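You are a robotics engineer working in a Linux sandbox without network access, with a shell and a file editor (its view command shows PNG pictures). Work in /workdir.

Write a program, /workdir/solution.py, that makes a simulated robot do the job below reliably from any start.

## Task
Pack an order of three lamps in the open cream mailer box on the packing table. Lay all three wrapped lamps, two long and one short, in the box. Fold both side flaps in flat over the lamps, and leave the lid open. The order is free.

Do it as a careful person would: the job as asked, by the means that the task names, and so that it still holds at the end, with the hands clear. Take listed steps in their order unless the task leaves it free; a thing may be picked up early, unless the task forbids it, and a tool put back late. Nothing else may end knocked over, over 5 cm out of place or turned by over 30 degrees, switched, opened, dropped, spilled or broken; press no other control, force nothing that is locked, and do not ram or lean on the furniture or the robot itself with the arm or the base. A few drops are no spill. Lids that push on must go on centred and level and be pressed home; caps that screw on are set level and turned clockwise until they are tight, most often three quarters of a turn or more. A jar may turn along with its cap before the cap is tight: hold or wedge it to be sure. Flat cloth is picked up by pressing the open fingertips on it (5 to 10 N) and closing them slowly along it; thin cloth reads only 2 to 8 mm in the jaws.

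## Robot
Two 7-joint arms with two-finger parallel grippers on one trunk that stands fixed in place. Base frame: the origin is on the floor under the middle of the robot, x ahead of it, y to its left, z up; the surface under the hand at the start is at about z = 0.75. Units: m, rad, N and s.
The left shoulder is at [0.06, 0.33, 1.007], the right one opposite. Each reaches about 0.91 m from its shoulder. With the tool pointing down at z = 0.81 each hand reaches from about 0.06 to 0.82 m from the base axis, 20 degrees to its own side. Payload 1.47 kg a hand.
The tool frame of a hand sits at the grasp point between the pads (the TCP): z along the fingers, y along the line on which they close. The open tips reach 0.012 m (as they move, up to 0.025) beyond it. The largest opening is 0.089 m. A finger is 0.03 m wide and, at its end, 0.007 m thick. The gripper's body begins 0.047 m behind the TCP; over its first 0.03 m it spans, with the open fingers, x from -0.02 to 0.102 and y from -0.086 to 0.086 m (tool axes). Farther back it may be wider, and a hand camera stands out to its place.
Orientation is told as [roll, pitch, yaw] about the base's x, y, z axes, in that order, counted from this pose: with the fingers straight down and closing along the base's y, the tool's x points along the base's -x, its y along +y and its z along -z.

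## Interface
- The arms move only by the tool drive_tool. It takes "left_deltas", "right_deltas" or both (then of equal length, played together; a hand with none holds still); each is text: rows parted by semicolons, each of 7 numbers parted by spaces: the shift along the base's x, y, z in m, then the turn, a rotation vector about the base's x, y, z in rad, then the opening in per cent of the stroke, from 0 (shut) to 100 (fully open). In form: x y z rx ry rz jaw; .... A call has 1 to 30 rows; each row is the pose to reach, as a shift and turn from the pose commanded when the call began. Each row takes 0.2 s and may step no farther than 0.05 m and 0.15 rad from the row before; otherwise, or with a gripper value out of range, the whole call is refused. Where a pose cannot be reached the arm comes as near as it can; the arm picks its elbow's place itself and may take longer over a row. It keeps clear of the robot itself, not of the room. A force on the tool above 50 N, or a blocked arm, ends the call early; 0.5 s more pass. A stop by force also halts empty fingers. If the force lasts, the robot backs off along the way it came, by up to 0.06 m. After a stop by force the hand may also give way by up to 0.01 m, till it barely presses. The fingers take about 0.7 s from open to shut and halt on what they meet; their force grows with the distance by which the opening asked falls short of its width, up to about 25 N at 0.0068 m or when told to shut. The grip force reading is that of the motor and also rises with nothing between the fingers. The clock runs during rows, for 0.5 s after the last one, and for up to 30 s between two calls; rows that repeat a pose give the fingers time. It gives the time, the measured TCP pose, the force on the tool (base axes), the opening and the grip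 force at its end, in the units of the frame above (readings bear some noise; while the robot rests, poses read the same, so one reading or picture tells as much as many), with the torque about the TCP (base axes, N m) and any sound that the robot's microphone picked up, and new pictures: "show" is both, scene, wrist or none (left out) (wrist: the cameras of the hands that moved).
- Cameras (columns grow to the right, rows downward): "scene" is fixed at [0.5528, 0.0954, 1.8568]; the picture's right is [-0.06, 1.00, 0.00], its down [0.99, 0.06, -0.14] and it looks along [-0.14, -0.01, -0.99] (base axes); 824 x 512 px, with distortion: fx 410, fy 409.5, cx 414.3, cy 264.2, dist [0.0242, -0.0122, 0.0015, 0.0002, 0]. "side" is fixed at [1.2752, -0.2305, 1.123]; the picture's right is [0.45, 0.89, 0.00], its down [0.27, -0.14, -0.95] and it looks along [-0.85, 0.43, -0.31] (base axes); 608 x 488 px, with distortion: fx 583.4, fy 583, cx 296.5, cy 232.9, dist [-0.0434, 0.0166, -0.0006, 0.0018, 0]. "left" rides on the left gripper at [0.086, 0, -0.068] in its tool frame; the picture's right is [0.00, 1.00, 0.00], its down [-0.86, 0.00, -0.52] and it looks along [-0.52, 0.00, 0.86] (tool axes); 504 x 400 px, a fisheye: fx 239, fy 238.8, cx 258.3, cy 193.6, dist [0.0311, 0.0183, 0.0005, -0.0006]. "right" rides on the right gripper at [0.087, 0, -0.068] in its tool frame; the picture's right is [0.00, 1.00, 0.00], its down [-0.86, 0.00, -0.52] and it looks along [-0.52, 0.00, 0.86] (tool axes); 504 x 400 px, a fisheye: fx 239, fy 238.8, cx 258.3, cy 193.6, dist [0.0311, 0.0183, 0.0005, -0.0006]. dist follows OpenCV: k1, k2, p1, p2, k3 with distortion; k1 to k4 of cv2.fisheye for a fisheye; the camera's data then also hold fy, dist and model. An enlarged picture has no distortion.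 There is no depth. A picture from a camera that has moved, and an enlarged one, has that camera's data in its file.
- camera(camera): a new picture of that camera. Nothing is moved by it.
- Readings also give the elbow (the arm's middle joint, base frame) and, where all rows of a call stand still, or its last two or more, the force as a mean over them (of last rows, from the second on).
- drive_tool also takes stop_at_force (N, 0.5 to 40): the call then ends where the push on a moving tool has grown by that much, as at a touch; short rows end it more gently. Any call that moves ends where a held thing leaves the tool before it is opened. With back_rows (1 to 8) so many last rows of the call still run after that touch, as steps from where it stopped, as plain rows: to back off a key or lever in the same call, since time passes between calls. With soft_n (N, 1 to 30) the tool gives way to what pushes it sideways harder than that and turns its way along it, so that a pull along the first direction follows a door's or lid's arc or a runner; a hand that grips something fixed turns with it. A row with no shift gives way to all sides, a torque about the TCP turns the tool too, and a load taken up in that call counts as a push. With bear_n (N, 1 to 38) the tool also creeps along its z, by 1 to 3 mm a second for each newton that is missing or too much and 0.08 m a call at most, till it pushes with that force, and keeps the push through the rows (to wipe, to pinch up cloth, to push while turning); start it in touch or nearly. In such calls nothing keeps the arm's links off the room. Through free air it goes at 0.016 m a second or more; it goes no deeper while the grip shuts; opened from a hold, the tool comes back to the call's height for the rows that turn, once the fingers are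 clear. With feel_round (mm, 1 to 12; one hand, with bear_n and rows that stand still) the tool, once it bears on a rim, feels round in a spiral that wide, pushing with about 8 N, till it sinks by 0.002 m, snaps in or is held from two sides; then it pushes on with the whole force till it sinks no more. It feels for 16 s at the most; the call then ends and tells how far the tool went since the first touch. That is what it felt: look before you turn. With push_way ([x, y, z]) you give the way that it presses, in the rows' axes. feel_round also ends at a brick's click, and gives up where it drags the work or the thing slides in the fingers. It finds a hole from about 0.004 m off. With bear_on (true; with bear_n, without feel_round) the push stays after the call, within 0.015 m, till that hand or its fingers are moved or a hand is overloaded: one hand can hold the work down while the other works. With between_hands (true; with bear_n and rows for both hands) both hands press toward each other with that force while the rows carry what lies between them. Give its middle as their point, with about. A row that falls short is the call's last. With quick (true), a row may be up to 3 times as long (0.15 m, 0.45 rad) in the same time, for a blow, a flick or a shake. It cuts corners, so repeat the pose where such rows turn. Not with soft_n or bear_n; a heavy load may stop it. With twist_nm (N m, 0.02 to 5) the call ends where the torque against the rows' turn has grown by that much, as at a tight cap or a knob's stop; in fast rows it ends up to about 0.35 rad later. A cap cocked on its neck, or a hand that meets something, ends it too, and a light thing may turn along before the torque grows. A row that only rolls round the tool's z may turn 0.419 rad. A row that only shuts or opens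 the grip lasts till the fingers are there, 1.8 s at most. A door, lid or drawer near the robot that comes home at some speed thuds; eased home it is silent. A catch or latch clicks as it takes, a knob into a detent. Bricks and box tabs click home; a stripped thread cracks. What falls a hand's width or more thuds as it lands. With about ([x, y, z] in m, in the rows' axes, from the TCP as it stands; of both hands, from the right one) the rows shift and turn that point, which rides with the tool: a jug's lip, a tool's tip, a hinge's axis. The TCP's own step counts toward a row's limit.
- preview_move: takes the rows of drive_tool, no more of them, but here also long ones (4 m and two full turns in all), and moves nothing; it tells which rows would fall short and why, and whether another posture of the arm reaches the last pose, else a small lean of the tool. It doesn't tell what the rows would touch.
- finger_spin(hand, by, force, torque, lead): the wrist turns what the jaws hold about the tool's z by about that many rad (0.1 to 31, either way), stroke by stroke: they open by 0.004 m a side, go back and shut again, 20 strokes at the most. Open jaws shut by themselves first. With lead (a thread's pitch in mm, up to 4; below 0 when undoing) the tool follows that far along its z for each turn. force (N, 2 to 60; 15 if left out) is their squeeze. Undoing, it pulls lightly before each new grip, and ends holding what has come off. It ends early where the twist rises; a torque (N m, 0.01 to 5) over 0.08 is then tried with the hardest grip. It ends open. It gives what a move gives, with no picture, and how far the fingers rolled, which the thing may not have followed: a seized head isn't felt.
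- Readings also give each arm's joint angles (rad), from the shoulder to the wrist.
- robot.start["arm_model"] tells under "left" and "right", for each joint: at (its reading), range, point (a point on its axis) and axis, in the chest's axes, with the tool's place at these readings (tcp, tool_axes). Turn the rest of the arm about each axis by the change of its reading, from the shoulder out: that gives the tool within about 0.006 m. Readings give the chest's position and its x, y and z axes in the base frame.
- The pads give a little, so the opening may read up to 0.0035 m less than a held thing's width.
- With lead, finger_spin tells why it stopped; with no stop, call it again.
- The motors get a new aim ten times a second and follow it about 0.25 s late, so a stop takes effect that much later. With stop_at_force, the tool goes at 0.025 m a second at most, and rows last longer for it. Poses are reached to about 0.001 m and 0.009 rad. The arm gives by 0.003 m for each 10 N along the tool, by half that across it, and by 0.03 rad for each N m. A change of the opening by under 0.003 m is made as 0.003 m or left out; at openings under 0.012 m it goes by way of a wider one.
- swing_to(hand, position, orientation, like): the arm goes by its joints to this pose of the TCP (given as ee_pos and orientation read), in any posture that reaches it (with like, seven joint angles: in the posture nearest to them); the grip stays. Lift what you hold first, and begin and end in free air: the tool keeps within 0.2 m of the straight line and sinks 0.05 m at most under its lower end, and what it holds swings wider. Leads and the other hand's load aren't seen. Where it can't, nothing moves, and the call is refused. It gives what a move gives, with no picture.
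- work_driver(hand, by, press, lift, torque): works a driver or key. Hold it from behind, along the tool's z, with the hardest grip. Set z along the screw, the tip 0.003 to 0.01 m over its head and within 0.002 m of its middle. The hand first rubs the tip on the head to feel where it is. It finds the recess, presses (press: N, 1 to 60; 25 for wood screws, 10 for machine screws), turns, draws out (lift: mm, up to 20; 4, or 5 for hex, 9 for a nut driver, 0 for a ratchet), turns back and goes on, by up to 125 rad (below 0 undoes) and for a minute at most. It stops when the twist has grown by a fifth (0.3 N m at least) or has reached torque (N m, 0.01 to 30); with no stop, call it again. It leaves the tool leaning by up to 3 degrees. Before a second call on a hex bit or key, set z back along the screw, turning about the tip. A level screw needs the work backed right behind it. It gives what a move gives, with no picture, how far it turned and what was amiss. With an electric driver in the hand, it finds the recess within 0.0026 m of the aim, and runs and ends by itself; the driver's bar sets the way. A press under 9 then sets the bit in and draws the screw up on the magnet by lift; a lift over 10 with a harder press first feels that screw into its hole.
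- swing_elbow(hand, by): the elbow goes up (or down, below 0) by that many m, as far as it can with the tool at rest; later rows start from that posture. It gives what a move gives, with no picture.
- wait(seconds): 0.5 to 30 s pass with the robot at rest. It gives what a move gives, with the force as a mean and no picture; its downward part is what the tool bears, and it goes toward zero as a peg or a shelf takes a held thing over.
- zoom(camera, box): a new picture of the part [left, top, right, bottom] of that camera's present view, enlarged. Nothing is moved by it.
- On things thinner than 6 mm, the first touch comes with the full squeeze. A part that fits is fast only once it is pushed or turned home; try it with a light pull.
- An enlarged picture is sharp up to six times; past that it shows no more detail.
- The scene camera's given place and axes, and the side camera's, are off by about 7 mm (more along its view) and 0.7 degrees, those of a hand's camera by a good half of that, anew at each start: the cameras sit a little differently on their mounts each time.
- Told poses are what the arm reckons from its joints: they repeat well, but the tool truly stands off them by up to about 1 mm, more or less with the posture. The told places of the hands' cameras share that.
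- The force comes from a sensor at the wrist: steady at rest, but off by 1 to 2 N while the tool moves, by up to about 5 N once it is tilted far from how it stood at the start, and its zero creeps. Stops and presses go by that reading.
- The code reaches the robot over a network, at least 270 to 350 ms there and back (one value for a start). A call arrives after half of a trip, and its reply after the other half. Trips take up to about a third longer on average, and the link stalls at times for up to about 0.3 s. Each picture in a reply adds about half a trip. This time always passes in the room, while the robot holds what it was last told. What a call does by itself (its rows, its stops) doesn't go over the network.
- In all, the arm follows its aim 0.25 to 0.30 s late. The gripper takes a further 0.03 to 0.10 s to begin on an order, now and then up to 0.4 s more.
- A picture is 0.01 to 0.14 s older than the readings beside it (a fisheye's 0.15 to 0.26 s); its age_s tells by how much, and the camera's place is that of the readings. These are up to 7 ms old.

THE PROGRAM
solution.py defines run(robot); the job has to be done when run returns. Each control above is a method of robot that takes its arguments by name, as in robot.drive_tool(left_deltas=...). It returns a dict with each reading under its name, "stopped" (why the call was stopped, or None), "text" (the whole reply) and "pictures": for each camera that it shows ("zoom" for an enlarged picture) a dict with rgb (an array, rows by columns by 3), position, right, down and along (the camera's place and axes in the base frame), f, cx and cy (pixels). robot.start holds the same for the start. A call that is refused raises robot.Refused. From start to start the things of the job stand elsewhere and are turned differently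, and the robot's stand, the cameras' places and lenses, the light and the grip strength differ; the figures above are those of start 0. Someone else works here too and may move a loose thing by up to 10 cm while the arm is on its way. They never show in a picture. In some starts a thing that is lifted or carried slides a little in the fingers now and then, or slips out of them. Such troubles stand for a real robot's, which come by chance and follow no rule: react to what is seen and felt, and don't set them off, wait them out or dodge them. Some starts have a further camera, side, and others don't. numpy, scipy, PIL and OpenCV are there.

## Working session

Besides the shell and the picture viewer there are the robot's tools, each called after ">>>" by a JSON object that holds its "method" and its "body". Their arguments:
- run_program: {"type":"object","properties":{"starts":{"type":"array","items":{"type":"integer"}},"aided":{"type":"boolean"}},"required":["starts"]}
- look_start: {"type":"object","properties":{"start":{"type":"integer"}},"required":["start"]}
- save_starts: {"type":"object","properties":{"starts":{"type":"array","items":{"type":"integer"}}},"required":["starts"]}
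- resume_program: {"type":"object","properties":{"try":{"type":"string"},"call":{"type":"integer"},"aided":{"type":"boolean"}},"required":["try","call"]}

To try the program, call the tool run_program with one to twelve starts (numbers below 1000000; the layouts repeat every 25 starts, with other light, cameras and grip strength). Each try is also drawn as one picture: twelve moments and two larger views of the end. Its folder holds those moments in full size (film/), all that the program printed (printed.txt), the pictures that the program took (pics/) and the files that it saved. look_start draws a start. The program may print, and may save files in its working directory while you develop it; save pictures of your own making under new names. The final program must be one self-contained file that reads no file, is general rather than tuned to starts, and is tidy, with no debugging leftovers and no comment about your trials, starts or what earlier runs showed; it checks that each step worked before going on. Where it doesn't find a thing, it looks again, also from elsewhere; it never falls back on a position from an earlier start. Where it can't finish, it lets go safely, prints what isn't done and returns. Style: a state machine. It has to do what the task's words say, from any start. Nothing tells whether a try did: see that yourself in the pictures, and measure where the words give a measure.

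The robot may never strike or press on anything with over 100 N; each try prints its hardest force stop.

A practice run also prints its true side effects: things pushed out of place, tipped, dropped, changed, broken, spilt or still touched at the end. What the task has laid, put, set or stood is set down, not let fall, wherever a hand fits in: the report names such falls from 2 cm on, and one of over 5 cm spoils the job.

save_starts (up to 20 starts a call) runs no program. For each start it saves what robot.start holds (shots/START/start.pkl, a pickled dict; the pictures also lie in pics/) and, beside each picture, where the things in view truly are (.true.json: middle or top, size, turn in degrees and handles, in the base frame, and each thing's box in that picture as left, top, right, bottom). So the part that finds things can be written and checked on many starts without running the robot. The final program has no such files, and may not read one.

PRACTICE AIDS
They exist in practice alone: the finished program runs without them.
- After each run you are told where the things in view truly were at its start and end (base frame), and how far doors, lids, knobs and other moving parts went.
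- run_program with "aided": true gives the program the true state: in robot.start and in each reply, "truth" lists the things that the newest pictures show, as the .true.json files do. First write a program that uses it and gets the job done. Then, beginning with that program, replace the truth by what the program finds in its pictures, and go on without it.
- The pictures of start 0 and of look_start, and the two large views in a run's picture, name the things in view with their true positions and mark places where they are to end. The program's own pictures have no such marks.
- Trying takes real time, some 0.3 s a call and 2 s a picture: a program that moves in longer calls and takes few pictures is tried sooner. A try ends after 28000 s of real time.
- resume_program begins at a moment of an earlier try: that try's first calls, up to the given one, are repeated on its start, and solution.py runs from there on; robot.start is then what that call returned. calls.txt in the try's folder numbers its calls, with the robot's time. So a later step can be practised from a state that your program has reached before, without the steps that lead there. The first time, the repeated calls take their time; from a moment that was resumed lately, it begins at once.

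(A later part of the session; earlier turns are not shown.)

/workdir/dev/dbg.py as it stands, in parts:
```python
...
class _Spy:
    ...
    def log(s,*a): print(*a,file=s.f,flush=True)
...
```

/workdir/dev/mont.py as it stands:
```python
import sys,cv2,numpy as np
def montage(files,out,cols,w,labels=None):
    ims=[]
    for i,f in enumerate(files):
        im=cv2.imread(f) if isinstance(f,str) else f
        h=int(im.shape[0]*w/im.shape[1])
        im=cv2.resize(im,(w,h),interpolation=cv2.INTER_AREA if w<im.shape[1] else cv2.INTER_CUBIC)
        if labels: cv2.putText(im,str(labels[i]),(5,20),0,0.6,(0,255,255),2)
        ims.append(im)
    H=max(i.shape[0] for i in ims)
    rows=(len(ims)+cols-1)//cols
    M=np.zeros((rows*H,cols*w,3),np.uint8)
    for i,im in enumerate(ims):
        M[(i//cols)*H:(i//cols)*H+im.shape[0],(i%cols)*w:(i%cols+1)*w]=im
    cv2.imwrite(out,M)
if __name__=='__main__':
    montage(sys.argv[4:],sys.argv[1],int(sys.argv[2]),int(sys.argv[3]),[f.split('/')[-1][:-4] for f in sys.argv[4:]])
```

>>> {"method": "run_program", "body": {"starts": [2], "aided": true}}

```text
start 2: the program ran to its end; ended at 318 s after 152 calls; force stops 0; side effects: none; picture: runs/014_start2/film.png
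truly, at the start (base frame, m): long wrapped lamp middle [0.325, 0.059, 0.771], turned 108.0 degrees; mailer box top [0.654, 0.213, 0.753], turned -150.0 degrees; long wrapped lamp middle [0.397, -0.202, 0.771], turned 151.0 degrees; short wrapped lamp middle [0.357, 0.183, 0.771], turned -131.0 degrees; mailer box right flap middle [0.558, 0.154, 0.843], turned to 110.0 degrees (shut 0.0, open 180.0); mailer box left flap middle [0.753, 0.268, 0.843], turned to 110.0 degrees (shut 0.0, open 180.0); mailer box middle [0.654, 0.213, 0.78], turned -150.0 degrees; white weighing tray middle [0.595, 0.558, 0.762], turned -90.0 degrees; mailer box lid middle [0.745, 0.057, 0.81], turned to 180.9 degrees (shut 0.0, open 180.0)
truly, at the end (base frame, m): long wrapped lamp middle [0.621, 0.269, 0.774], turned 118.0 degrees; mailer box top [0.655, 0.212, 0.753], turned -150.0 degrees; long wrapped lamp middle [0.688, 0.16, 0.774], turned 119.0 degrees; short wrapped lamp middle [0.654, 0.217, 0.774], turned -62.0 degrees; mailer box right flap middle [0.602, 0.178, 0.808], turned to -0.0 degrees (shut 0.0, open 180.0); mailer box left flap middle [0.71, 0.242, 0.808], turned to -0.0 degrees (shut 0.0, open 180.0); green pass sticker middle [0.55, 0.651, 0.751], turned -90.0 degrees; white weighing tray middle [0.595, 0.558, 0.762], turned -90.0 degrees
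truly, parts that move: mailer box right flap turns from 0 (shut) to 180 (open) degrees: 110 at the start, -0 to 110.1 on the way, -0 at the end; mailer box left flap turns from 0 (shut) to 180 (open) degrees: 110 at the start, -0 to 110.1 on the way, -0 at the end; mailer box lid turns from 0 (shut) to 180 (open) degrees: 180.9 at the start, 180.9 to 182.1 on the way, 182.1 at the end; mailer box tuck flap turns from 90 (shut) to 0 (open) degrees: 68 at the start, 67.9 to 68 on the way, 67.9 at the end
All three lamps lie in the box, both side flaps are folded in, and the lid is open.
```

```bash
cd /workdir; grep -v '^      \.' runs/014_start2/log.txt | sed 's/B([^)]*) //; s/ true [^ ]*//; s/; the commanded.*got//; s/the force on the tool changed by as much as was asked/F/' | cut -c1-200 | grep -v 'z0.03'; grep -E '^      \. [0-9]+ s' runs/014_start2/log.txt | sed 's/F \[.*q/q/' | cut -c8-100 | head -30
```

```text
SURVEY 2 t8 None None slid [0. 0. 0.]
   surveyed f[110.8 112.3 180.3]  | box[-0.1 -0.9 -0.3] thin [0 0 0 1] thick[-2  2  0  0] short[0 1 0 1] fix [array([ 70.1, -33.9]), array([60. , 58.5]), array([ 99. , -37.5])]
PICK 20 t44 thick long lamp None slid [0. 0. 0.]
   look 22 l z0.250 m0.00 f[110.8 112.3 180.3]  | box[-0.1 -0.9 -0.3] thin [3 2 0 1] thick[-1  3  0  0] short[0 1 0 1]
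   look 24 l z0.121 m0.00 f[110.8 112.3 180.3]  | box[-0.1 -0.9 -0.3] thin [3 2 0 1] thick[-2  1  0  0] short[0 1 0 1]
   stroke left p10 r0 c0.4 o0.074 [ 393.8 -204.6  781.1]
   look 35 l z0.250 m0.00 f[110.8 112.3 180.3]  held[-1.8  0.2  9.5 10. ] | box[-0.1 -0.9 -0.3] thin [3 2 0 1] thick[-4  0  1 -1] short[0 1 0 1]
LAY 35 t73 thick long lamp None slid [0. 0. 0.]
   look 37 l z0.250 m0.95 f[110.8 110.8 181.7]  held[-1.8  0.9 10.1 10.4] | box[-0.1 -1.5 -1. ] thin [3 2 0 1] thick[-4  0  0 -1] short[0 1 0 1]
   look 39 l z0.124 m0.94 f[110.8 111.3 181. ]  held[-1.   1.  11.  10.3] | box[-0.7  1.  -0.7] thin [3 2 0 1] thick[-3  0 -1 -1]t1 short[0 1 0 1]
   stroke left p10 r0 c0.0 o0.058 [652.  213.9 785. ]
    ! 42 stopped in row 9 (left hand): F  [0.1, -0.1, 0.2]
   look 45 l z0.250 m0.97 f[111.9 111.  181.2] thick[-3 -1 24  0] | box[-1.3  1.3 -0.4] thin [3 2 0 1] thick[-1  2  0 -1] short[0 1 0 1]
NUDGE 45 t92 thick long lamp 1 slid [0. 0. 0.]
   look 47 l z0.250 m0.96 f[112.2 111.1 181.7] thick[-3 -4 24  1] | box[ 0.1 -1.6 -0.3] thin [3 2 0 1] thick[-1  1  0  0] short[ 1  0  0 -1]
   look 49 l z0.126 m0.96 f[112.1 110.7 181.2] thick[ 0 -1 24  0] | box[-0.4  1.1 -1. ] thin [3 2 0 1] thick[-3  1  0 -2] short[ 1  0  0 -1]
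   stroke left p10 r0 c0.9 o0.000 [663.9 190.7 785.7]
   look 55 l z0.250 m0.97 f[112.  110.9 182.1] thick[-3 60 24 -1] | box[ 0.4 -1.5 -0.2] thin [3 2 0 1] thick[1 0 0 0] short[ 1  0  0 -1]
PICK 55 t113 thin long lamp 1 slid [0. 0. 0.]
   look 57 l z0.250 m0.03 f[112.  110.9 182.1] thick[-3 60 24 -1] | box[ 0.4 -1.5 -0.2] thin [-2 -1  0  0] thick[1 0 0 0] short[-1  2  0  0]
   look 59 l z0.122 m0.00 f[112.  110.9 182.1] thick[-3 60 24 -1] | box[ 0.4 -1.5 -0.2] thin [0 0 0 0] thick[1 0 0 0] short[ 0  2  0 -2]
   stroke left p10 r0 c0.7 o0.063 [327.4  59.4 782.4]
   look 69 l z0.250 m0.04 f[112.  110.9 182.1] thick[-3 60 24 -1] held[ 2.1 -0.4 12.3 12.4] | box[ 0.4 -1.5 -0.2] thin [-2  0  0  1] thick[1 0 0 0] short[ 0  3  0 -1]
LAY 69 t137 thin long lamp 1 slid [0. 0. 0.]
   look 71 l z0.250 m0.96 f[110.7 110.9 182. ] thick[-3 60 24 -1] held[-0.4 -0.2 11.4 10.5] | box[ 0.3 -4.1 -0.3] thin [1 0 1 1]t2 thick[2 2 0 0] short[ 0  3  0 -1]
   look 73 l z0.125 m0.96 f[111.4 110.9 181.5] thick[-3 63 24 -4] held[ 0.1  0.1 12.2  9.9] | box[-0.6 -1.8 -0.1] thin [0 0 0 2] thick[ 1  2  0 -2] short[ 0  3  0 -1]
   stroke left p10 r-0 c0.3 o0.047 [648.6 224.  786. ]
    ! 76 stopped in row 9 (left hand): F  [-0.2, -0.2, 0.3]
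   look 79 l z0.250 m0.97 f[110.5 111.9 181.8] thick[-2 61 24 -2] thin [  0 -15  24  -1] | box[-0.4 -3.1 -0.2] thin [-1  0  0  0] thick[ 3  2  0 -1] short[ 0  3  0 -1]
NUDGE 79 t158 thin long lamp -1 slid [0. 0. 0.]
   look 81 l z0.125 m0.97 f[111.4 112.  181.4] thick[-3 63 24 -2] thin [ -2 -13  24  -2] | box[-0.6 -1.9 -0.1] thin [ 1 -1  0 -1] thick[ 1  2  0 -1] short[ 0  3  0 -1]
   stroke left p10 r0 c3.9 o0.000 [638.9 243.5 785.7]
   look 87 l z0.250 m0.96 f[110.2 112.3 181.8] thick[-3 62 24 -2] thin [ -1 -69  24  -1] | box[-0.8 -3.3 -0.1] thin [ 1 -1  0  1] thick[ 2  2  0 -1] short[ 0  3  0 -1]
PICK 87 t176 short lamp -1 slid [0. 0. 0.]
   look 89 l z0.250 m0.97 f[110.2 112.3 181.8] thick[-3 62 24 -2] thin [ -1 -69  24  -1] | box[-0.  -1.  -0.4] thin [-1 -3  0  1] thick[ 1  1  0 -1] short[0 0 0 0]
   look 91 l z0.122 m0.01 f[110.2 112.3 181.8] thick[-3 62 24 -2] thin [ -1 -69  24  -1] | box[-0.  -1.  -0.4] thin [-1 -3  0  1] thick[ 1  1  0 -1] short[1 0 0 0]
   stroke left p10 r0 c2.0 o0.066 [354.4 185.  782.1]
   look 101 l z0.250 m0.96 f[110.2 112.3 181.8] thick[-3 62 24 -2] thin [ -1 -69  24  -1] held[-0.5 -0.1 12.1 10.7] | box[-0.3 -1.1 -0.4] thin [-1 -3  0  1] thick[ 1  1  0 -1] short[2 0 0 2]
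LAY 101 t199 short lamp -1 slid [0. 0. 0.]
   look 103 l z0.250 m0.96 f[110.2 111.  182.4] thick[-3 62 24 -2] thin [ -1 -69  24  -1] held[ 9.8 -0.1 10.2 10.4] | box[ 0.3 -1.5 -0.3] thin [-1 -2  0  1] thick[ 1  1  0 -1] short[-8  0  3  2]t1
   look 105 l z0.122 m0.96 f[110.2 110.9 181.6] thick[-1 63 24 -2] thin [  1 -67  24  -1] held[-1.8 -0.8 10.3  7.7] | box[-0.4  0.9 -0.7] thin [ 0 -2  0  0] thick[ 2  0  0 -1] short[ 2 -1  2  2]
   stroke left p8 r0 c2.1 o0.050 [652.3 217.3 784.5]
    ! 108 stopped in row 8 (left hand): F  [-0.3, -0.1, 0.5]
   look 111 l z0.250 m0.96 f[111.7 110.9 181.9] thick[-2 63 24 -2] thin [  1 -67  24  -2] short[-2 -5 24 -1] | box[-1.1  0.7 -0.3] thin [ 1 -3  0  0] thick[ 1 -1  0 -1] short[ 1 -2  0  1]
FOLD 111 t219 short lamp 1 slid [0. 0. 0.]
   look 113 l z0.250 m0.94 f[111.2 110.9 181.9] thick[-2 63 24 -2] thin [ -2 -66  24  -3] short[-2 -5 24 -1] | box[-0.4 -0.   0.6] thin [-2 -1  0  0] thick[0 0 0 0] short[ 0 -1  0  1]
   look 115 l z0.217 m0.94 f[110.8 110.9 181.9] thick[-2 63 24 -2] thin [ -2 -66  24  -2] short[-2 -5 24 -1] | box[-1.3 -0.6 -0.2] thin [-1  0  0  0] thick[ 2  0  0 -1] short[ 1 -1  0  1]
   stroke left p0 r0 c0.0 o0.000 [584.9 244.1 833.8]
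    ! 120 stopped in row 9 (left hand): F thud [0.0, -0.3, 0.7]
   look 122 l z0.250 m0.95 f[ -0.2 111.1 182. ] thick[-2 63 24 -2] thin [  1 -67  24  -1] short[-1 -5 24  0] | box[-0.  -0.4 -0.6] thin [ 0 -1  0  1] thick[ 1  1  0 -1] short[1 0 0 2]
FOLD 122 t244 short lamp -1 slid [0. 0. 0.]
   look 124 l z0.250 m0.94 f[  1.1 110.2 181.9] thick[-3 64 24 -2] thin [  1 -67  24  -1] short[ 0 -4 24 -1] | box[-0.9  1.6 -0.5] thin [ 0 -3  0  1] thick[ 0  0  0 -1] short[ 2 -2  0  1]
   look 126 l z0.220 m0.94 f[  1.6 109.5 181.7] thick[-3 64 24 -2] thin [  1 -67  24  -1] short[-3 -4 24 -1] | box[-1.   1.9 -0.4] thin [ 0 -3  0  1] thick[ 0 -1  0 -1] short[-1 -2  0  1]
   stroke left p10 r-0 c0.4 o0.000 [671.4 289.4 836.2]
    ! 131 stopped in row 9 (left hand): F thud [-0.2, 0.0, 0.6]
   look 133 l z0.250 m0.92 f[  1.    0.1 181.9] thick[-3 64 24 -2] thin [  1 -67  24  -1] short[-3 -4 24 -1] | box[-1.5  0.7 -0.1] thin [ 1 -3  0  2] thick[1 0 0 0] short[ 0 -1  0  2]
SURVEY 133 t270 short lamp -1 slid [0. 0. 0.]
   surveyed f[  3.8   2.  182.5] thin [  1 -67  24  -1] short[-3 -4 24 -1] thick[-3 64 24 -2] | box[ 0.2 -2.3 -0.1] thin [1 1 0 2] thick[0 4 0 0] short[0 3 0 2] fix [array([ 69.6, -33.6]), array([59.5
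DONE 152 t318 short lamp -1 slid [0. 0. 0.]
 1 s t3.8 r [0.3712, -0.5485, 1.1298] q [-0.6 -0.3 -0.   1.9 -0.   1.6  0. ]
 2 s t7.9 l [0.3709, 0.5476, 1.1296] q [-0.6 -0.3 -0.   1.9 -0.   1.6  0. ]
 3 s t10.5 l [0.4404, 0.2999, 1.0796] q [ 0.1 -0.4  0.   2.2 -0.   1.3  0.1]
 5 s t14.6 l [0.5199, 0.2498, 1.0998] q [ 0.3 -0.1 -0.3  1.9  0.4  1.3 -1.5]
 7 s t17.8 l [0.3706, 0.5481, 1.1301] q [-0.6 -0.3 -0.   1.9 -0.   1.6  0. ]
 8 s t19.6 r [0.4402, -0.299, 1.0803] q [ 0.1 -0.4  0.   2.2 -0.   1.3  0.1]
 10 s t22.9 r [0.5209, -0.2503, 1.1001] q [ 0.3 -0.1 -0.3  1.9  0.4  1.3 -1.5]
 12 s t26.9 r [0.6687, 0.0837, 1.0068] q [ 0.4  0.8  0.2  0.8  0.3  1.2 -1.7]
 14 s t32.2 r [0.5975, 0.1727, 1.0074] q [ 1.   0.8 -0.2  0.8 -0.2  1.2  1.7]
 16 s t35.6 r [0.371, -0.5478, 1.1298] q [-0.6 -0.3 -0.   1.9 -0.   1.6  0. ]
 17 s t38.6 l [0.6879, 0.2257, 1.0161] q [-0.1  0.6  0.2  1.1  0.2  1.4 -1.6]
 19 s t43.7 l [0.6582, 0.1154, 1.0167] q [ 0.6  0.6 -0.2  1.1 -0.2  1.4  1.6]
 21 s t52.5 l [0.3776, -0.1761, 0.9998] q [ 1.2  0.5 -0.2  1.2 -0.1  1.5  2.1]
 36 s t75.9 l [0.6322, 0.2169, 1.0005] q [ 0.1  0.3  0.1  1.6 -0.2  1.1  0.8]
 46 s t94.2 l [0.6197, 0.2556, 1.0003] q [ 0.1  0.2  0.1  1.7 -0.1  1.1  0.8]
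 56 s t118.0 l [0.3291, 0.0624, 1.0008] q [ 0.6 -0.3  0.1  2.2  0.2  1.3 -2.2]
 70 s t140.6 l [0.6316, 0.2292, 0.9999] q [-0.1  0.6  0.3  1.2 -0.   1.6 -2.4]
 88 s t180.2 l [0.3534, 0.1828, 0.9997] q [ 0.1 -0.7  0.3  2.6  0.3  1.1 -0.5]
 102 s t202.7 l [0.6299, 0.2205, 1.0005] q [ 0.1  0.2  0.2  1.7 -0.2  1.1  0.8]
 112 s t221.6 l [0.4798, 0.1911, 1.0003] q [ 0.3 -0.1  0.   2.1 -0.   1.2  0.1]
 123 s t246.6 l [0.7022, 0.3449, 0.9997] q [-0.   0.4  0.   1.4  0.   1.1 -0. ]
 134 s t272.4 l [0.4401, 0.3003, 1.0797] q [ 0.1 -0.4  0.   2.2 -0.1  1.3  0.6]
 136 s t275.8 l [0.5207, 0.2502, 1.0998] q [ 0.1 -0.3 -0.   2.   0.4  1.1 -1.1]
 138 s t278.6 l [0.3709, 0.5481, 1.1303] q [-0.6 -0.3 -0.   1.9 -0.   1.6  0. ]
 139 s t280.4 r [0.4401, -0.2991, 1.0803] q [ 0.1 -0.4 -0.   2.2  0.1  1.3 -0.4]
 141 s t283.6 r [0.5205, -0.2506, 1.1007] q [-0.1  0.   0.1  1.7  0.4  1.6 -1.9]
 143 s t287.3 r [0.6575, 0.0773, 1.0027] q [ 0.4  0.7  0.2  1.   0.3  1.1 -2.2]
 145 s t293.0 r [0.5324, 0.1087, 1.0559] q [ 1.1  0.2 -0.3  1.8 -0.6  0.6  1.5]
 147 s t296.6 r [0.3708, -0.5483, 1.1295] q [-0.6 -0.3 -0.   1.9 -0.   1.6  0. ]
 148 s t299.5 l [0.5467, 0.2512, 1.0559] q [ 0.3 -0.3 -0.2  2.3  0.6  0.6 -1.6]
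```

View /workdir/runs/014_start2/film.png

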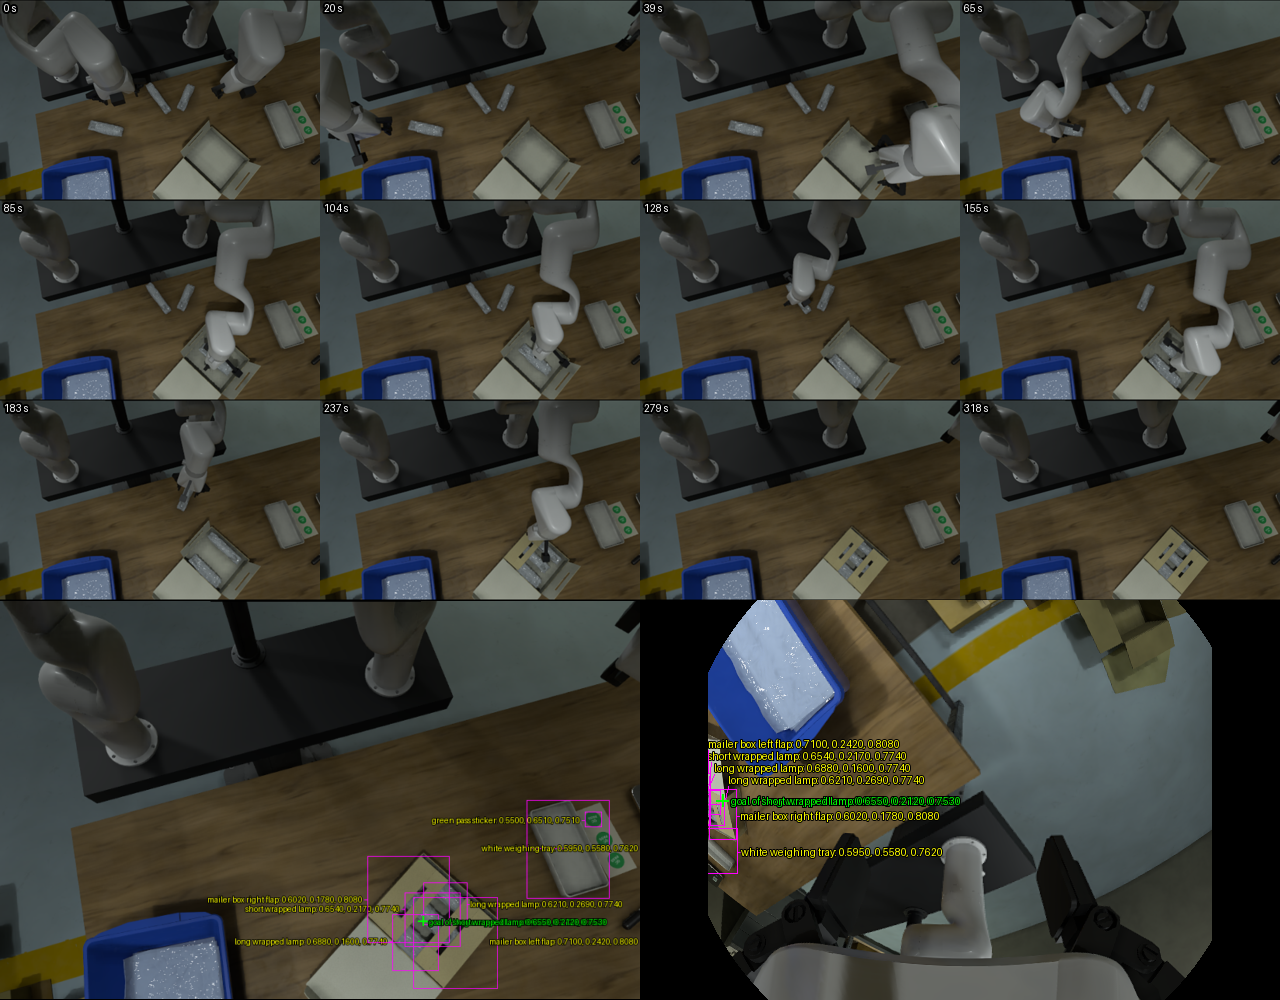

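```bash
cd /workdir; cp dev/sol.py dev/sol_v1.py; cat > dev/sm.py <<'E'
"""summary of runs: python dev/sm.py PREFIX"""
import sys,glob,re
for d in sorted(glob.glob(f'/workdir/runs/{sys.argv[1]}*'),key=lambda s:int(s.split('start')[-1])):
    out=[]
    for l in open(d+'/log.txt'):
        w=l.split()
        if l.startswith('SETBACK'): out.append('\n    <<'+w[2]+' '+l.split('(',1)[1].strip()[1:-2][:150]+'>>')
        elif l[0].isupper(): out.append(w[0][:4].lower()+(':'+w[3][:4] if w[0]=='PICK' else '')+w[1])
        elif w[0]=='stroke': out[-1]+=f'({w[1][0]} {w[2]} {w[3]} {w[4]})'.replace(' r0 ',' ').replace(' r-0 ',' ')
        elif w[0]=='!' and ('as was asked' not in l): out.append('!'+' '.join(w[1:])[:70])
    print(d.split('/')[-1],' '.join(out))
E
cat > dev/lg.sh <<'E'
#!/bin/bash
# lg.sh RUN from to [all]: log lines between call numbers
awk -v a=$2 -v b=$3 '{n=0; for(i=1;i<=3;i++) if($i ~ /^[0-9]+$/){n=$i;break}; if(n) c=n; if(c>=a&&c<=b) print}' /workdir/runs/$1/log.txt | ( [ -n "$4" ] && cat || grep -v '^      \.' ) | sed 's/; the commanded.*got//; s/the force on the tool changed by as much as was asked/F/; s/  */ /g' | cut -c1-260
E
chmod +x dev/lg.sh
```

```text
(no output)
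```

>>> {"method": "run_program", "body": {"starts": [1,3,4,5,7,9,10,14], "aided": true}}

```text
start 1: the program ran to its end; ended at 307 s after 150 calls; force stops 0; side effects: none; picture: runs/015_start1/film.png
truly, at the start (base frame, m): long wrapped lamp middle [0.335, -0.101, 0.771], turned -156.0 degrees; mailer box top [0.827, 0.004, 0.753], turned 86.0 degrees; long wrapped lamp middle [0.345, -0.271, 0.771], turned 92.0 degrees; short wrapped lamp middle [0.478, 0.189, 0.771], turned 65.0 degrees; mailer box right flap middle [0.832, 0.117, 0.843], turned to 110.0 degrees (shut 0.0, open 180.0); mailer box left flap middle [0.817, -0.108, 0.843], turned to 110.0 degrees (shut 0.0, open 180.0); mailer box tuck flap middle [0.554, 0.023, 0.824], turned to 68.0 degrees (shut 90.0, open 0.0); mailer box lid middle [0.647, 0.017, 0.81], turned to 180.9 degrees (shut 0.0, open 180.0)
truly, at the end (base frame, m): long wrapped lamp middle [0.335, -0.101, 0.771], turned -156.0 degrees; mailer box top [0.827, 0.004, 0.753], turned 86.0 degrees; long wrapped lamp middle [0.345, -0.271, 0.771], turned 92.0 degrees; short wrapped lamp middle [0.478, 0.189, 0.771], turned 65.0 degrees; mailer box right flap middle [0.832, 0.117, 0.843], turned to 110.0 degrees (shut 0.0, open 180.0); mailer box left flap middle [0.817, -0.108, 0.843], turned to 110.0 degrees (shut 0.0, open 180.0); green pass sticker middle [0.55, 0.651, 0.751], turned -90.0 degrees; white weighing tray middle [0.595, 0.558, 0.762], turned -90.0 degrees
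truly, parts that move: mailer box right flap turns from 0 (shut) to 180 (open) degrees: 110 at the start, 110 to 110 on the way, 110 at the end; mailer box left flap turns from 0 (shut) to 180 (open) degrees: 110 at the start, 110 to 110 on the way, 110 at the end; mailer box tuck flap turns from 90 (shut) to 0 (open) degrees: 68 at the start, 68 to 68 on the way, 68 at the end; mailer box lid turns from 0 (shut) to 180 (open) degrees: 180.9 at the start, 180.9 to 180.9 on the way, 180.9 at the end
survey: the pictures of the box do not agree
survey: the box is not to be seen
survey: the box is not to be seen
survey: the box is not to be seen
survey: the box is not to be seen
survey: the box is not to be seen
survey: the box is not to be seen
survey: the box is not to be seen
survey: the box is not to be seen
survey: the box is not to be seen
survey: the box is not to be seen
survey: the box is not to be seen
survey: the box is not to be seen
survey: the box is not to be seen
Not done: the thick long lamp is not in the box; the thin long lamp is not in the box; the short lamp is not in the box; the side flaps are not both folded in.

start 3: the program ran to its end; ended at 342 s after 155 calls; force stops 0; side effects: none; picture: runs/015_start3/film.png
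truly, at the start (base frame, m): long wrapped lamp middle [0.535, -0.042, 0.771], turned -149.0 degrees; mailer box top [0.755, -0.013, 0.753], turned 41.0 degrees; long wrapped lamp middle [0.382, -0.337, 0.771], turned -93.0 degrees; short wrapped lamp middle [0.307, 0.213, 0.771], turned -115.0 degrees; mailer box right flap middle [0.838, 0.063, 0.843], turned to 110.0 degrees (shut 0.0, open 180.0); mailer box left flap middle [0.669, -0.086, 0.843], turned to 110.0 degrees (shut 0.0, open 180.0); mailer box tuck flap middle [0.573, 0.191, 0.824], turned to 68.0 degrees (shut 90.0, open 0.0); mailer box lid middle [0.636, 0.122, 0.81], turned to 180.9 degrees (shut 0.0, open 180.0); blue bin middle [0.699, -0.382, 0.815], turned -96.0 degrees
truly, at the end (base frame, m): long wrapped lamp middle [0.713, 0.039, 0.774], turned -51.0 degrees; mailer box top [0.755, -0.014, 0.753], turned 41.0 degrees; long wrapped lamp middle [0.802, -0.056, 0.774], turned -46.0 degrees; short wrapped lamp middle [0.755, -0.01, 0.774], turned 130.0 degrees; mailer box right flap middle [0.801, 0.03, 0.808], turned to -0.0 degrees (shut 0.0, open 180.0); mailer box left flap middle [0.707, -0.053, 0.808], turned to -0.0 degrees (shut 0.0, open 180.0); green pass sticker middle [0.55, 0.601, 0.751], turned -90.0 degrees; white weighing tray middle [0.595, 0.508, 0.762], turned -90.0 degrees; parcel scale tare button middle [0.538, 0.74, 0.769], slid to -0.0 (shut 0.0, open 0.002); green pass sticker middle [0.6, 0.605, 0.751], turned -80.0 degrees; sticker sheet middle [0.6, 0.605, 0.75], turned -86.0 degrees
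truly, parts that move: mailer box right flap turns from 0 (shut) to 180 (open) degrees: 110 at the start, -0 to 110.1 on the way, -0 at the end; mailer box left flap turns from 0 (shut) to 180 (open) degrees: 110 at the start, -0 to 110.1 on the way, -0 at the end; mailer box tuck flap turns from 90 (shut) to 0 (open) degrees: 68 at the start, 67.9 to 68 on the way, 67.9 at the end; mailer box lid turns from 0 (shut) to 180 (open) degrees: 180.9 at the start, 180.9 to 182 on the way, 182 at the end; parcel scale tare button slides from 0 (shut) to 2 (open) mm: -0 at the start, -0 to -0 on the way, -0 at the end
All three lamps lie in the box, both side flaps are folded in, and the lid is open.

start 4: the program ran to its end; ended at 1110 s after 443 calls; force stops 0; side effects: box was pushed out of place; picture: runs/015_start4/film.png
truly, at the start (base frame, m): long wrapped lamp middle [0.379, 0.012, 0.771], turned -95.0 degrees; mailer box top [0.853, 0.097, 0.753], turned 85.0 degrees; long wrapped lamp middle [0.398, -0.414, 0.771], turned -1.0 degrees; short wrapped lamp middle [0.428, 0.259, 0.771], turned -17.0 degrees; mailer box right flap middle [0.861, 0.209, 0.843], turned to 110.0 degrees (shut 0.0, open 180.0); mailer box left flap middle [0.84, -0.015, 0.843], turned to 110.0 degrees (shut 0.0, open 180.0); mailer box tuck flap middle [0.581, 0.122, 0.824], turned to 68.0 degrees (shut 90.0, open 0.0); mailer box lid middle [0.674, 0.113, 0.81], turned to 180.9 degrees (shut 0.0, open 180.0); blue bin middle [0.699, -0.382, 0.815], turned -96.0 degrees
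truly, at the end (base frame, m): long wrapped lamp middle [0.748, 0.114, 0.774], turned -7.0 degrees; mailer box top [0.749, 0.114, 0.753], turned 85.0 degrees; long wrapped lamp middle [0.398, -0.414, 0.771], turned -1.0 degrees; short wrapped lamp middle [0.428, 0.259, 0.771], turned -17.0 degrees; mailer box right flap middle [0.756, 0.226, 0.843], turned to 110.5 degrees (shut 0.0, open 180.0); mailer box left flap middle [0.738, 0.002, 0.843], turned to 110.2 degrees (shut 0.0, open 180.0); green pass sticker middle [0.55, 0.601, 0.751], turned -90.0 degrees; white weighing tray middle [0.595, 0.508, 0.762], turned -90.0 degrees; parcel scale tare button middle [0.538, 0.74, 0.769], slid to -0.0 (shut 0.0, open 0.002); green pass sticker middle [0.6, 0.605, 0.751], turned -80.0 degrees; sticker sheet middle [0.6, 0.605, 0.75], turned -86.0 degrees
truly, parts that move: mailer box right flap turns from 0 (shut) to 180 (open) degrees: 110 at the start, 110 to 110.5 on the way, 110.5 at the end; mailer box left flap turns from 0 (shut) to 180 (open) degrees: 110 at the start, 110 to 110.2 on the way, 110.2 at the end; mailer box tuck flap turns from 90 (shut) to 0 (open) degrees: 68 at the start, 67.9 to 68 on the way, 67.9 at the end; mailer box lid turns from 0 (shut) to 180 (open) degrees: 180.9 at the start, 180.9 to 185.2 on the way, 185.2 at the end; parcel scale tare button slides from 0 (shut) to 2 (open) mm: -0 at the start, -0 to -0 on the way, -0 at the end
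nudge: the left hand met something on its way
nudge: the left hand met something on its way
nudge: the left hand met something on its way
The thin long lamp is not where it was.
nudge: the left hand met something on its way
nudge: the left hand met something on its way
nudge: the left hand met something on its way
The thin long lamp is not where it was.
nudge: the left hand met something on its way
nudge: the left hand met something on its way
nudge: the left hand met something on its way
nudge: the left hand met something on its way
nudge: the left hand met something on its way
nudge: the left hand met something on its way
nudge: the left hand met something on its way
nudge: the left hand met something on its way
Not done: the thick long lamp is not in the box; the short lamp is not in the box; the side flaps are not both folded in; the box is not back in its place.

start 5: the program ran to its end; ended at 374 s after 177 calls; force stops 0; side effects: none; picture: runs/015_start5/film.png
truly, at the start (base frame, m): long wrapped lamp middle [0.325, -0.007, 0.771], turned 42.0 degrees; mailer box top [0.706, 0.202, 0.753], turned 151.0 degrees; long wrapped lamp middle [0.625, -0.076, 0.771], turned 102.0 degrees; short wrapped lamp middle [0.322, 0.2, 0.771], turned 41.0 degrees; mailer box right flap middle [0.607, 0.255, 0.843], turned to 110.0 degrees (shut 0.0, open 180.0); mailer box left flap middle [0.803, 0.145, 0.843], turned to 110.0 degrees (shut 0.0, open 180.0); mailer box tuck flap middle [0.573, -0.037, 0.824], turned to 68.0 degrees (shut 90.0, open 0.0); mailer box lid middle [0.618, 0.045, 0.81], turned to 180.9 degrees (shut 0.0, open 180.0); blue bin middle [0.699, -0.332, 0.815], turned -96.0 degrees; large bubble wrap sheet middle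 [0.711, -0.334, 0.774], its own corners [[0.585, -0.223, 0.793], [0.556, -0.414, 0.786], [0.849, -0.444, 0.789], [0.859, -0.252, 0.789]], 89% lying open; small bubble wrap sheet middle [0.699, -0.333, 0.755], its own corners [[0.562, -0.235, 0.755], [0.547, -0.406, 0.755], [0.836, -0.432, 0.755], [0.851, -0.261, 0.755]], 100% lying open; small bubble wrap sheet middle [0.707, -0.332, 0.76], its own corners [[0.572, -0.231, 0.76], [0.554, -0.402, 0.76], [0.842, -0.433, 0.76], [0.86, -0.262, 0.76]], 100% lying open; small bubble wrap sheet middle [0.717, -0.334, 0.765], its own corners [[0.581, -0.235, 0.765], [0.565, -0.406, 0.765], [0.853, -0.434, 0.764], [0.87, -0.262, 0.765]], 100% lying open
truly, at the end (base frame, m): long wrapped lamp middle [0.674, 0.14, 0.774], turned 59.0 degrees; mailer box top [0.707, 0.2, 0.753], turned 151.0 degrees; long wrapped lamp middle [0.74, 0.252, 0.774], turned 64.0 degrees; short wrapped lamp middle [0.707, 0.195, 0.774], turned 60.0 degrees; mailer box right flap middle [0.651, 0.229, 0.808], turned to -0.0 degrees (shut 0.0, open 180.0); mailer box left flap middle [0.761, 0.168, 0.808], turned to -0.0 degrees (shut 0.0, open 180.0); green pass sticker middle [0.55, 0.651, 0.751], turned -90.0 degrees; white weighing tray middle [0.595, 0.558, 0.762], turned -90.0 degrees
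truly, parts that move: mailer box right flap turns from 0 (shut) to 180 (open) degrees: 110 at the start, -0 to 111.1 on the way, -0 at the end; mailer box left flap turns from 0 (shut) to 180 (open) degrees: 110 at the start, -0 to 110.1 on the way, -0 at the end; mailer box tuck flap turns from 90 (shut) to 0 (open) degrees: 68 at the start, 67.9 to 68 on the way, 67.9 at the end; mailer box lid turns from 0 (shut) to 180 (open) degrees: 180.9 at the start, 180.9 to 182.6 on the way, 182.6 at the end
All three lamps lie in the box, both side flaps are folded in, and the lid is open.

start 7: the program ran to its end; ended at 321 s after 164 calls; force stops 0; side effects: none; picture: runs/015_start7/film.png
truly, at the start (base frame, m): long wrapped lamp middle [0.489, -0.033, 0.771], turned -157.0 degrees; mailer box top [0.764, 0.077, 0.753], turned 122.0 degrees; long wrapped lamp middle [0.303, -0.106, 0.771], turned 67.0 degrees; short wrapped lamp middle [0.459, 0.23, 0.771], turned -54.0 degrees; mailer box right flap middle [0.702, 0.171, 0.843], turned to 110.0 degrees (shut 0.0, open 180.0); mailer box left flap middle [0.822, -0.02, 0.843], turned to 110.0 degrees (shut 0.0, open 180.0); mailer box tuck flap middle [0.533, -0.07, 0.824], turned to 68.0 degrees (shut 90.0, open 0.0); mailer box lid middle [0.612, -0.019, 0.81], turned to 180.9 degrees (shut 0.0, open 180.0)
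truly, at the end (base frame, m): long wrapped lamp middle [0.489, -0.033, 0.771], turned -157.0 degrees; mailer box top [0.764, 0.077, 0.753], turned 122.0 degrees; long wrapped lamp middle [0.303, -0.106, 0.771], turned 67.0 degrees; short wrapped lamp middle [0.459, 0.23, 0.771], turned -54.0 degrees; mailer box right flap middle [0.702, 0.171, 0.843], turned to 110.0 degrees (shut 0.0, open 180.0); mailer box left flap middle [0.822, -0.02, 0.843], turned to 110.0 degrees (shut 0.0, open 180.0); green pass sticker middle [0.55, 0.651, 0.751], turned -90.0 degrees; white weighing tray middle [0.595, 0.558, 0.762], turned -90.0 degrees
truly, parts that move: mailer box right flap turns from 0 (shut) to 180 (open) degrees: 110 at the start, 110 to 110 on the way, 110 at the end; mailer box left flap turns from 0 (shut) to 180 (open) degrees: 110 at the start, 110 to 110 on the way, 110 at the end; mailer box tuck flap turns from 90 (shut) to 0 (open) degrees: 68 at the start, 68 to 68 on the way, 68 at the end; mailer box lid turns from 0 (shut) to 180 (open) degrees: 180.9 at the start, 180.9 to 180.9 on the way, 180.9 at the end
survey: the pictures of the box do not agree
survey: it found no way there; nothing moved
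survey: it found no way there; nothing moved
survey: the pictures of the box do not agree
survey: the box is not to be seen
survey: the box is not to be seen
survey: the box is not to be seen
survey: the box is not to be seen
survey: the box is not to be seen
survey: the box is not to be seen
survey: the box is not to be seen
survey: the box is not to be seen
survey: the box is not to be seen
survey: the box is not to be seen
Not done: the thick long lamp is not in the box; the thin long lamp is not in the box; the short lamp is not in the box; the side flaps are not both folded in.

start 9: the program ran to its end; ended at 561 s after 278 calls; force stops 0; side effects: lamp is still touched; picture: runs/015_start9/film.png
truly, at the start (base frame, m): long wrapped lamp middle [0.326, 0.099, 0.771], turned -42.0 degrees; mailer box top [0.786, 0.084, 0.753], turned -14.0 degrees; long wrapped lamp middle [0.432, -0.217, 0.771], turned 0.0 degrees; short wrapped lamp middle [0.491, 0.125, 0.771], turned 43.0 degrees; mailer box right flap middle [0.896, 0.058, 0.843], turned to 110.0 degrees (shut 0.0, open 180.0); mailer box left flap middle [0.678, 0.114, 0.843], turned to 110.0 degrees (shut 0.0, open 180.0); blue bin middle [0.699, -0.332, 0.815], turned -96.0 degrees; large bubble wrap sheet middle [0.711, -0.334, 0.774], its own corners [[0.585, -0.223, 0.793], [0.556, -0.414, 0.786], [0.849, -0.444, 0.789], [0.859, -0.252, 0.789]], 89% lying open; small bubble wrap sheet middle [0.699, -0.333, 0.755], its own corners [[0.562, -0.235, 0.755], [0.547, -0.406, 0.755], [0.836, -0.432, 0.755], [0.851, -0.261, 0.755]], 100% lying open; small bubble wrap sheet middle [0.707, -0.332, 0.76], its own corners [[0.572, -0.231, 0.76], [0.554, -0.402, 0.76],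 [0.842, -0.433, 0.76], [0.86, -0.262, 0.76]], 100% lying open
truly, at the end (base frame, m): long wrapped lamp middle [0.767, 0.13, 0.774], turned -106.0 degrees; mailer box top [0.748, 0.064, 0.753], turned -14.0 degrees; long wrapped lamp middle [0.729, 0.072, 0.946], turned -103.0 degrees; short wrapped lamp middle [0.723, 0.003, 0.774], turned 74.0 degrees; mailer box right flap middle [0.858, 0.039, 0.843], turned to 110.1 degrees (shut 0.0, open 180.0); mailer box left flap middle [0.639, 0.094, 0.843], turned to 110.8 degrees (shut 0.0, open 180.0); mailer box middle [0.748, 0.064, 0.78], turned -14.0 degrees; mailer box lid middle [0.792, 0.239, 0.809], turned to 181.9 degrees (shut 0.0, open 180.0); mailer box tuck flap middle [0.814, 0.33, 0.82], turned to 68.0 degrees (shut 90.0, open 0.0); blue bin middle [0.699, -0.332, 0.815], turned -96.0 degrees; large bubble wrap sheet middle [0.711, -0.334, 0.774], its own corners [[0.585, -0.223, 0.793], [0.556, -0.414, 0.786], [0.849, -0.444, 0.789], [0.859, -0.252, 0.789]], 89% lying open
truly, parts that move: mailer box right flap turns from 0 (shut) to 180 (open) degrees: 110 at the start, 110 to 110.1 on the way, 110.1 at the end; mailer box left flap turns from 0 (shut) to 180 (open) degrees: 110 at the start, 110 to 110.8 on the way, 110.8 at the end; mailer box lid turns from 0 (shut) to 180 (open) degrees: 180.9 at the start, 180.9 to 181.9 on the way, 181.9 at the end; mailer box tuck flap turns from 90 (shut) to 0 (open) degrees: 68 at the start, 68 to 68 on the way, 68 at the end
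lay: the plan keeps changing
lay: there is no safe way to do this
lay: there is no safe way to do this
lay: the plan keeps changing
lay: there is no safe way to do this
recover: the left hand fell short
recover: the left hand fell short
recover: the left hand fell short
recover: the left hand fell short
recover: the left hand fell short
recover: the left hand fell short
lay: there is no safe way to do this
recover: the left hand fell short
recover: the left hand fell short
Not done: the thick long lamp is not in the box; the side flaps are not both folded in; the box is not back in its place.

start 10: the program ran to its end; ended at 446 s after 203 calls; force stops 0; side effects: none; picture: runs/015_start10/film.png
truly, at the start (base frame, m): long wrapped lamp middle [0.323, -0.106, 0.771], turned 73.0 degrees; mailer box top [0.833, 0.049, 0.753], turned -129.0 degrees; long wrapped lamp middle [0.345, -0.344, 0.771], turned -112.0 degrees; short wrapped lamp middle [0.509, 0.305, 0.771], turned 115.0 degrees; mailer box right flap middle [0.764, -0.041, 0.843], turned to 110.0 degrees (shut 0.0, open 180.0); mailer box left flap middle [0.905, 0.135, 0.843], turned to 110.0 degrees (shut 0.0, open 180.0); blue bin middle [0.649, -0.282, 0.815], turned -96.0 degrees; large bubble wrap sheet middle [0.661, -0.284, 0.774], its own corners [[0.535, -0.173, 0.793], [0.506, -0.364, 0.786], [0.799, -0.394, 0.789], [0.809, -0.202, 0.789]], 89% lying open; small bubble wrap sheet middle [0.649, -0.283, 0.755], its own corners [[0.512, -0.185, 0.755], [0.497, -0.356, 0.755], [0.786, -0.382, 0.755], [0.801, -0.211, 0.755]], 100% lying open; white weighing tray middle [0.545, 0.608, 0.762], turned -90.0 degrees; small bubble wrap sheet middle [0.657, -0.282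, 0.76], its own corners [[0.522, -0.181, 0.76], [0.504, -0.352, 0.76], [0.792, -0.383, 0.76], [0.81, -0.212, 0.76]], 100% lying open; small bubble wrap sheet middle [0.667, -0.284, 0.765], its own corners [[0.531, -0.185, 0.765], [0.515, -0.356, 0.765], [0.803, -0.384, 0.764], [0.82, -0.212, 0.765]], 100% lying open
truly, at the end (base frame, m): long wrapped lamp middle [0.783, 0.092, 0.774], turned 139.0 degrees; mailer box top [0.833, 0.048, 0.753], turned -128.0 degrees; long wrapped lamp middle [0.888, 0.02, 0.774], turned -35.0 degrees; short wrapped lamp middle [0.831, 0.054, 0.774], turned 142.0 degrees; mailer box right flap middle [0.797, -0.004, 0.808], turned to -0.0 degrees (shut 0.0, open 180.0); mailer box left flap middle [0.873, 0.096, 0.808], turned to -0.0 degrees (shut 0.0, open 180.0); white weighing tray middle [0.545, 0.608, 0.762], turned -90.0 degrees; green pass sticker middle [0.5, 0.701, 0.751], turned -90.0 degrees; green pass sticker middle [0.55, 0.705, 0.751], turned -80.0 degrees; sticker sheet middle [0.55, 0.705, 0.75], turned -86.0 degrees
truly, parts that move: mailer box right flap turns from 0 (shut) to 180 (open) degrees: 110 at the start, -0 to 116.5 on the way, -0 at the end; mailer box left flap turns from 0 (shut) to 180 (open) degrees: 110 at the start, -0 to 110.2 on the way, -0 at the end; mailer box lid turns from 0 (shut) to 180 (open) degrees: 180.9 at the start, 180.9 to 185 on the way, 185 at the end; mailer box tuck flap turns from 90 (shut) to 0 (open) degrees: 68 at the start, 67.9 to 68 on the way, 67.9 at the end
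fold: there is no safe way to do this
All three lamps lie in the box, both side flaps are folded in, and the lid is open.

start 14: the program ran to its end; ended at 379 s after 174 calls; force stops 0; side effects: none; picture: runs/015_start14/film.png
truly, at the start (base frame, m): long wrapped lamp middle [0.323, -0.03, 0.771], turned -46.0 degrees; mailer box top [0.763, 0.06, 0.753], turned 128.0 degrees; long wrapped lamp middle [0.301, -0.376, 0.771], turned -54.0 degrees; short wrapped lamp middle [0.304, 0.244, 0.771], turned -51.0 degrees; mailer box right flap middle [0.691, 0.147, 0.843], turned to 110.0 degrees (shut 0.0, open 180.0); mailer box left flap middle [0.831, -0.03, 0.843], turned to 110.0 degrees (shut 0.0, open 180.0); mailer box tuck flap middle [0.549, -0.111, 0.824], turned to 68.0 degrees (shut 90.0, open 0.0); mailer box lid middle [0.622, -0.052, 0.81], turned to 180.9 degrees (shut 0.0, open 180.0)
truly, at the end (base frame, m): long wrapped lamp middle [0.323, -0.03, 0.771], turned -46.0 degrees; mailer box top [0.763, 0.06, 0.753], turned 128.0 degrees; long wrapped lamp middle [0.301, -0.376, 0.771], turned -54.0 degrees; short wrapped lamp middle [0.304, 0.244, 0.771], turned -51.0 degrees; mailer box right flap middle [0.691, 0.147, 0.843], turned to 110.0 degrees (shut 0.0, open 180.0); mailer box left flap middle [0.831, -0.03, 0.843], turned to 110.0 degrees (shut 0.0, open 180.0); green pass sticker middle [0.55, 0.601, 0.751], turned -90.0 degrees; white weighing tray middle [0.595, 0.508, 0.762], turned -90.0 degrees; parcel scale tare button middle [0.537, 0.741, 0.769], slid to -0.0 (shut 0.0, open 0.002); green pass sticker middle [0.6, 0.605, 0.751], turned -80.0 degrees; sticker sheet middle [0.6, 0.605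, 0.75], turned -86.0 degrees
truly, parts that move: mailer box right flap turns from 0 (shut) to 180 (open) degrees: 110 at the start, 110 to 110 on the way, 110 at the end; mailer box left flap turns from 0 (shut) to 180 (open) degrees: 110 at the start, 110 to 110 on the way, 110 at the end; mailer box tuck flap turns from 90 (shut) to 0 (open) degrees: 68 at the start, 68 to 68 on the way, 68 at the end; mailer box lid turns from 0 (shut) to 180 (open) degrees: 180.9 at the start, 180.9 to 180.9 on the way, 180.9 at the end; parcel scale tare button slides from 0 (shut) to 2 (open) mm: -0 at the start, -0 to -0 on the way, -0 at the end
survey: the pictures of the box do not agree
survey: the thick long lamp is not to be seen
survey: the thick long lamp is not to be seen
survey: the pictures of the box do not agree
survey: the box is not to be seen
survey: the box is not to be seen
survey: the box is not to be seen
survey: the box is not to be seen
survey: the box is not to be seen
survey: the box is not to be seen
survey: the box is not to be seen
survey: the box is not to be seen
survey: the box is not to be seen
survey: the box is not to be seen
Not done: the thick long lamp is not in the box; the thin long lamp is not in the box; the short lamp is not in the box; the side flaps are not both folded in.
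```

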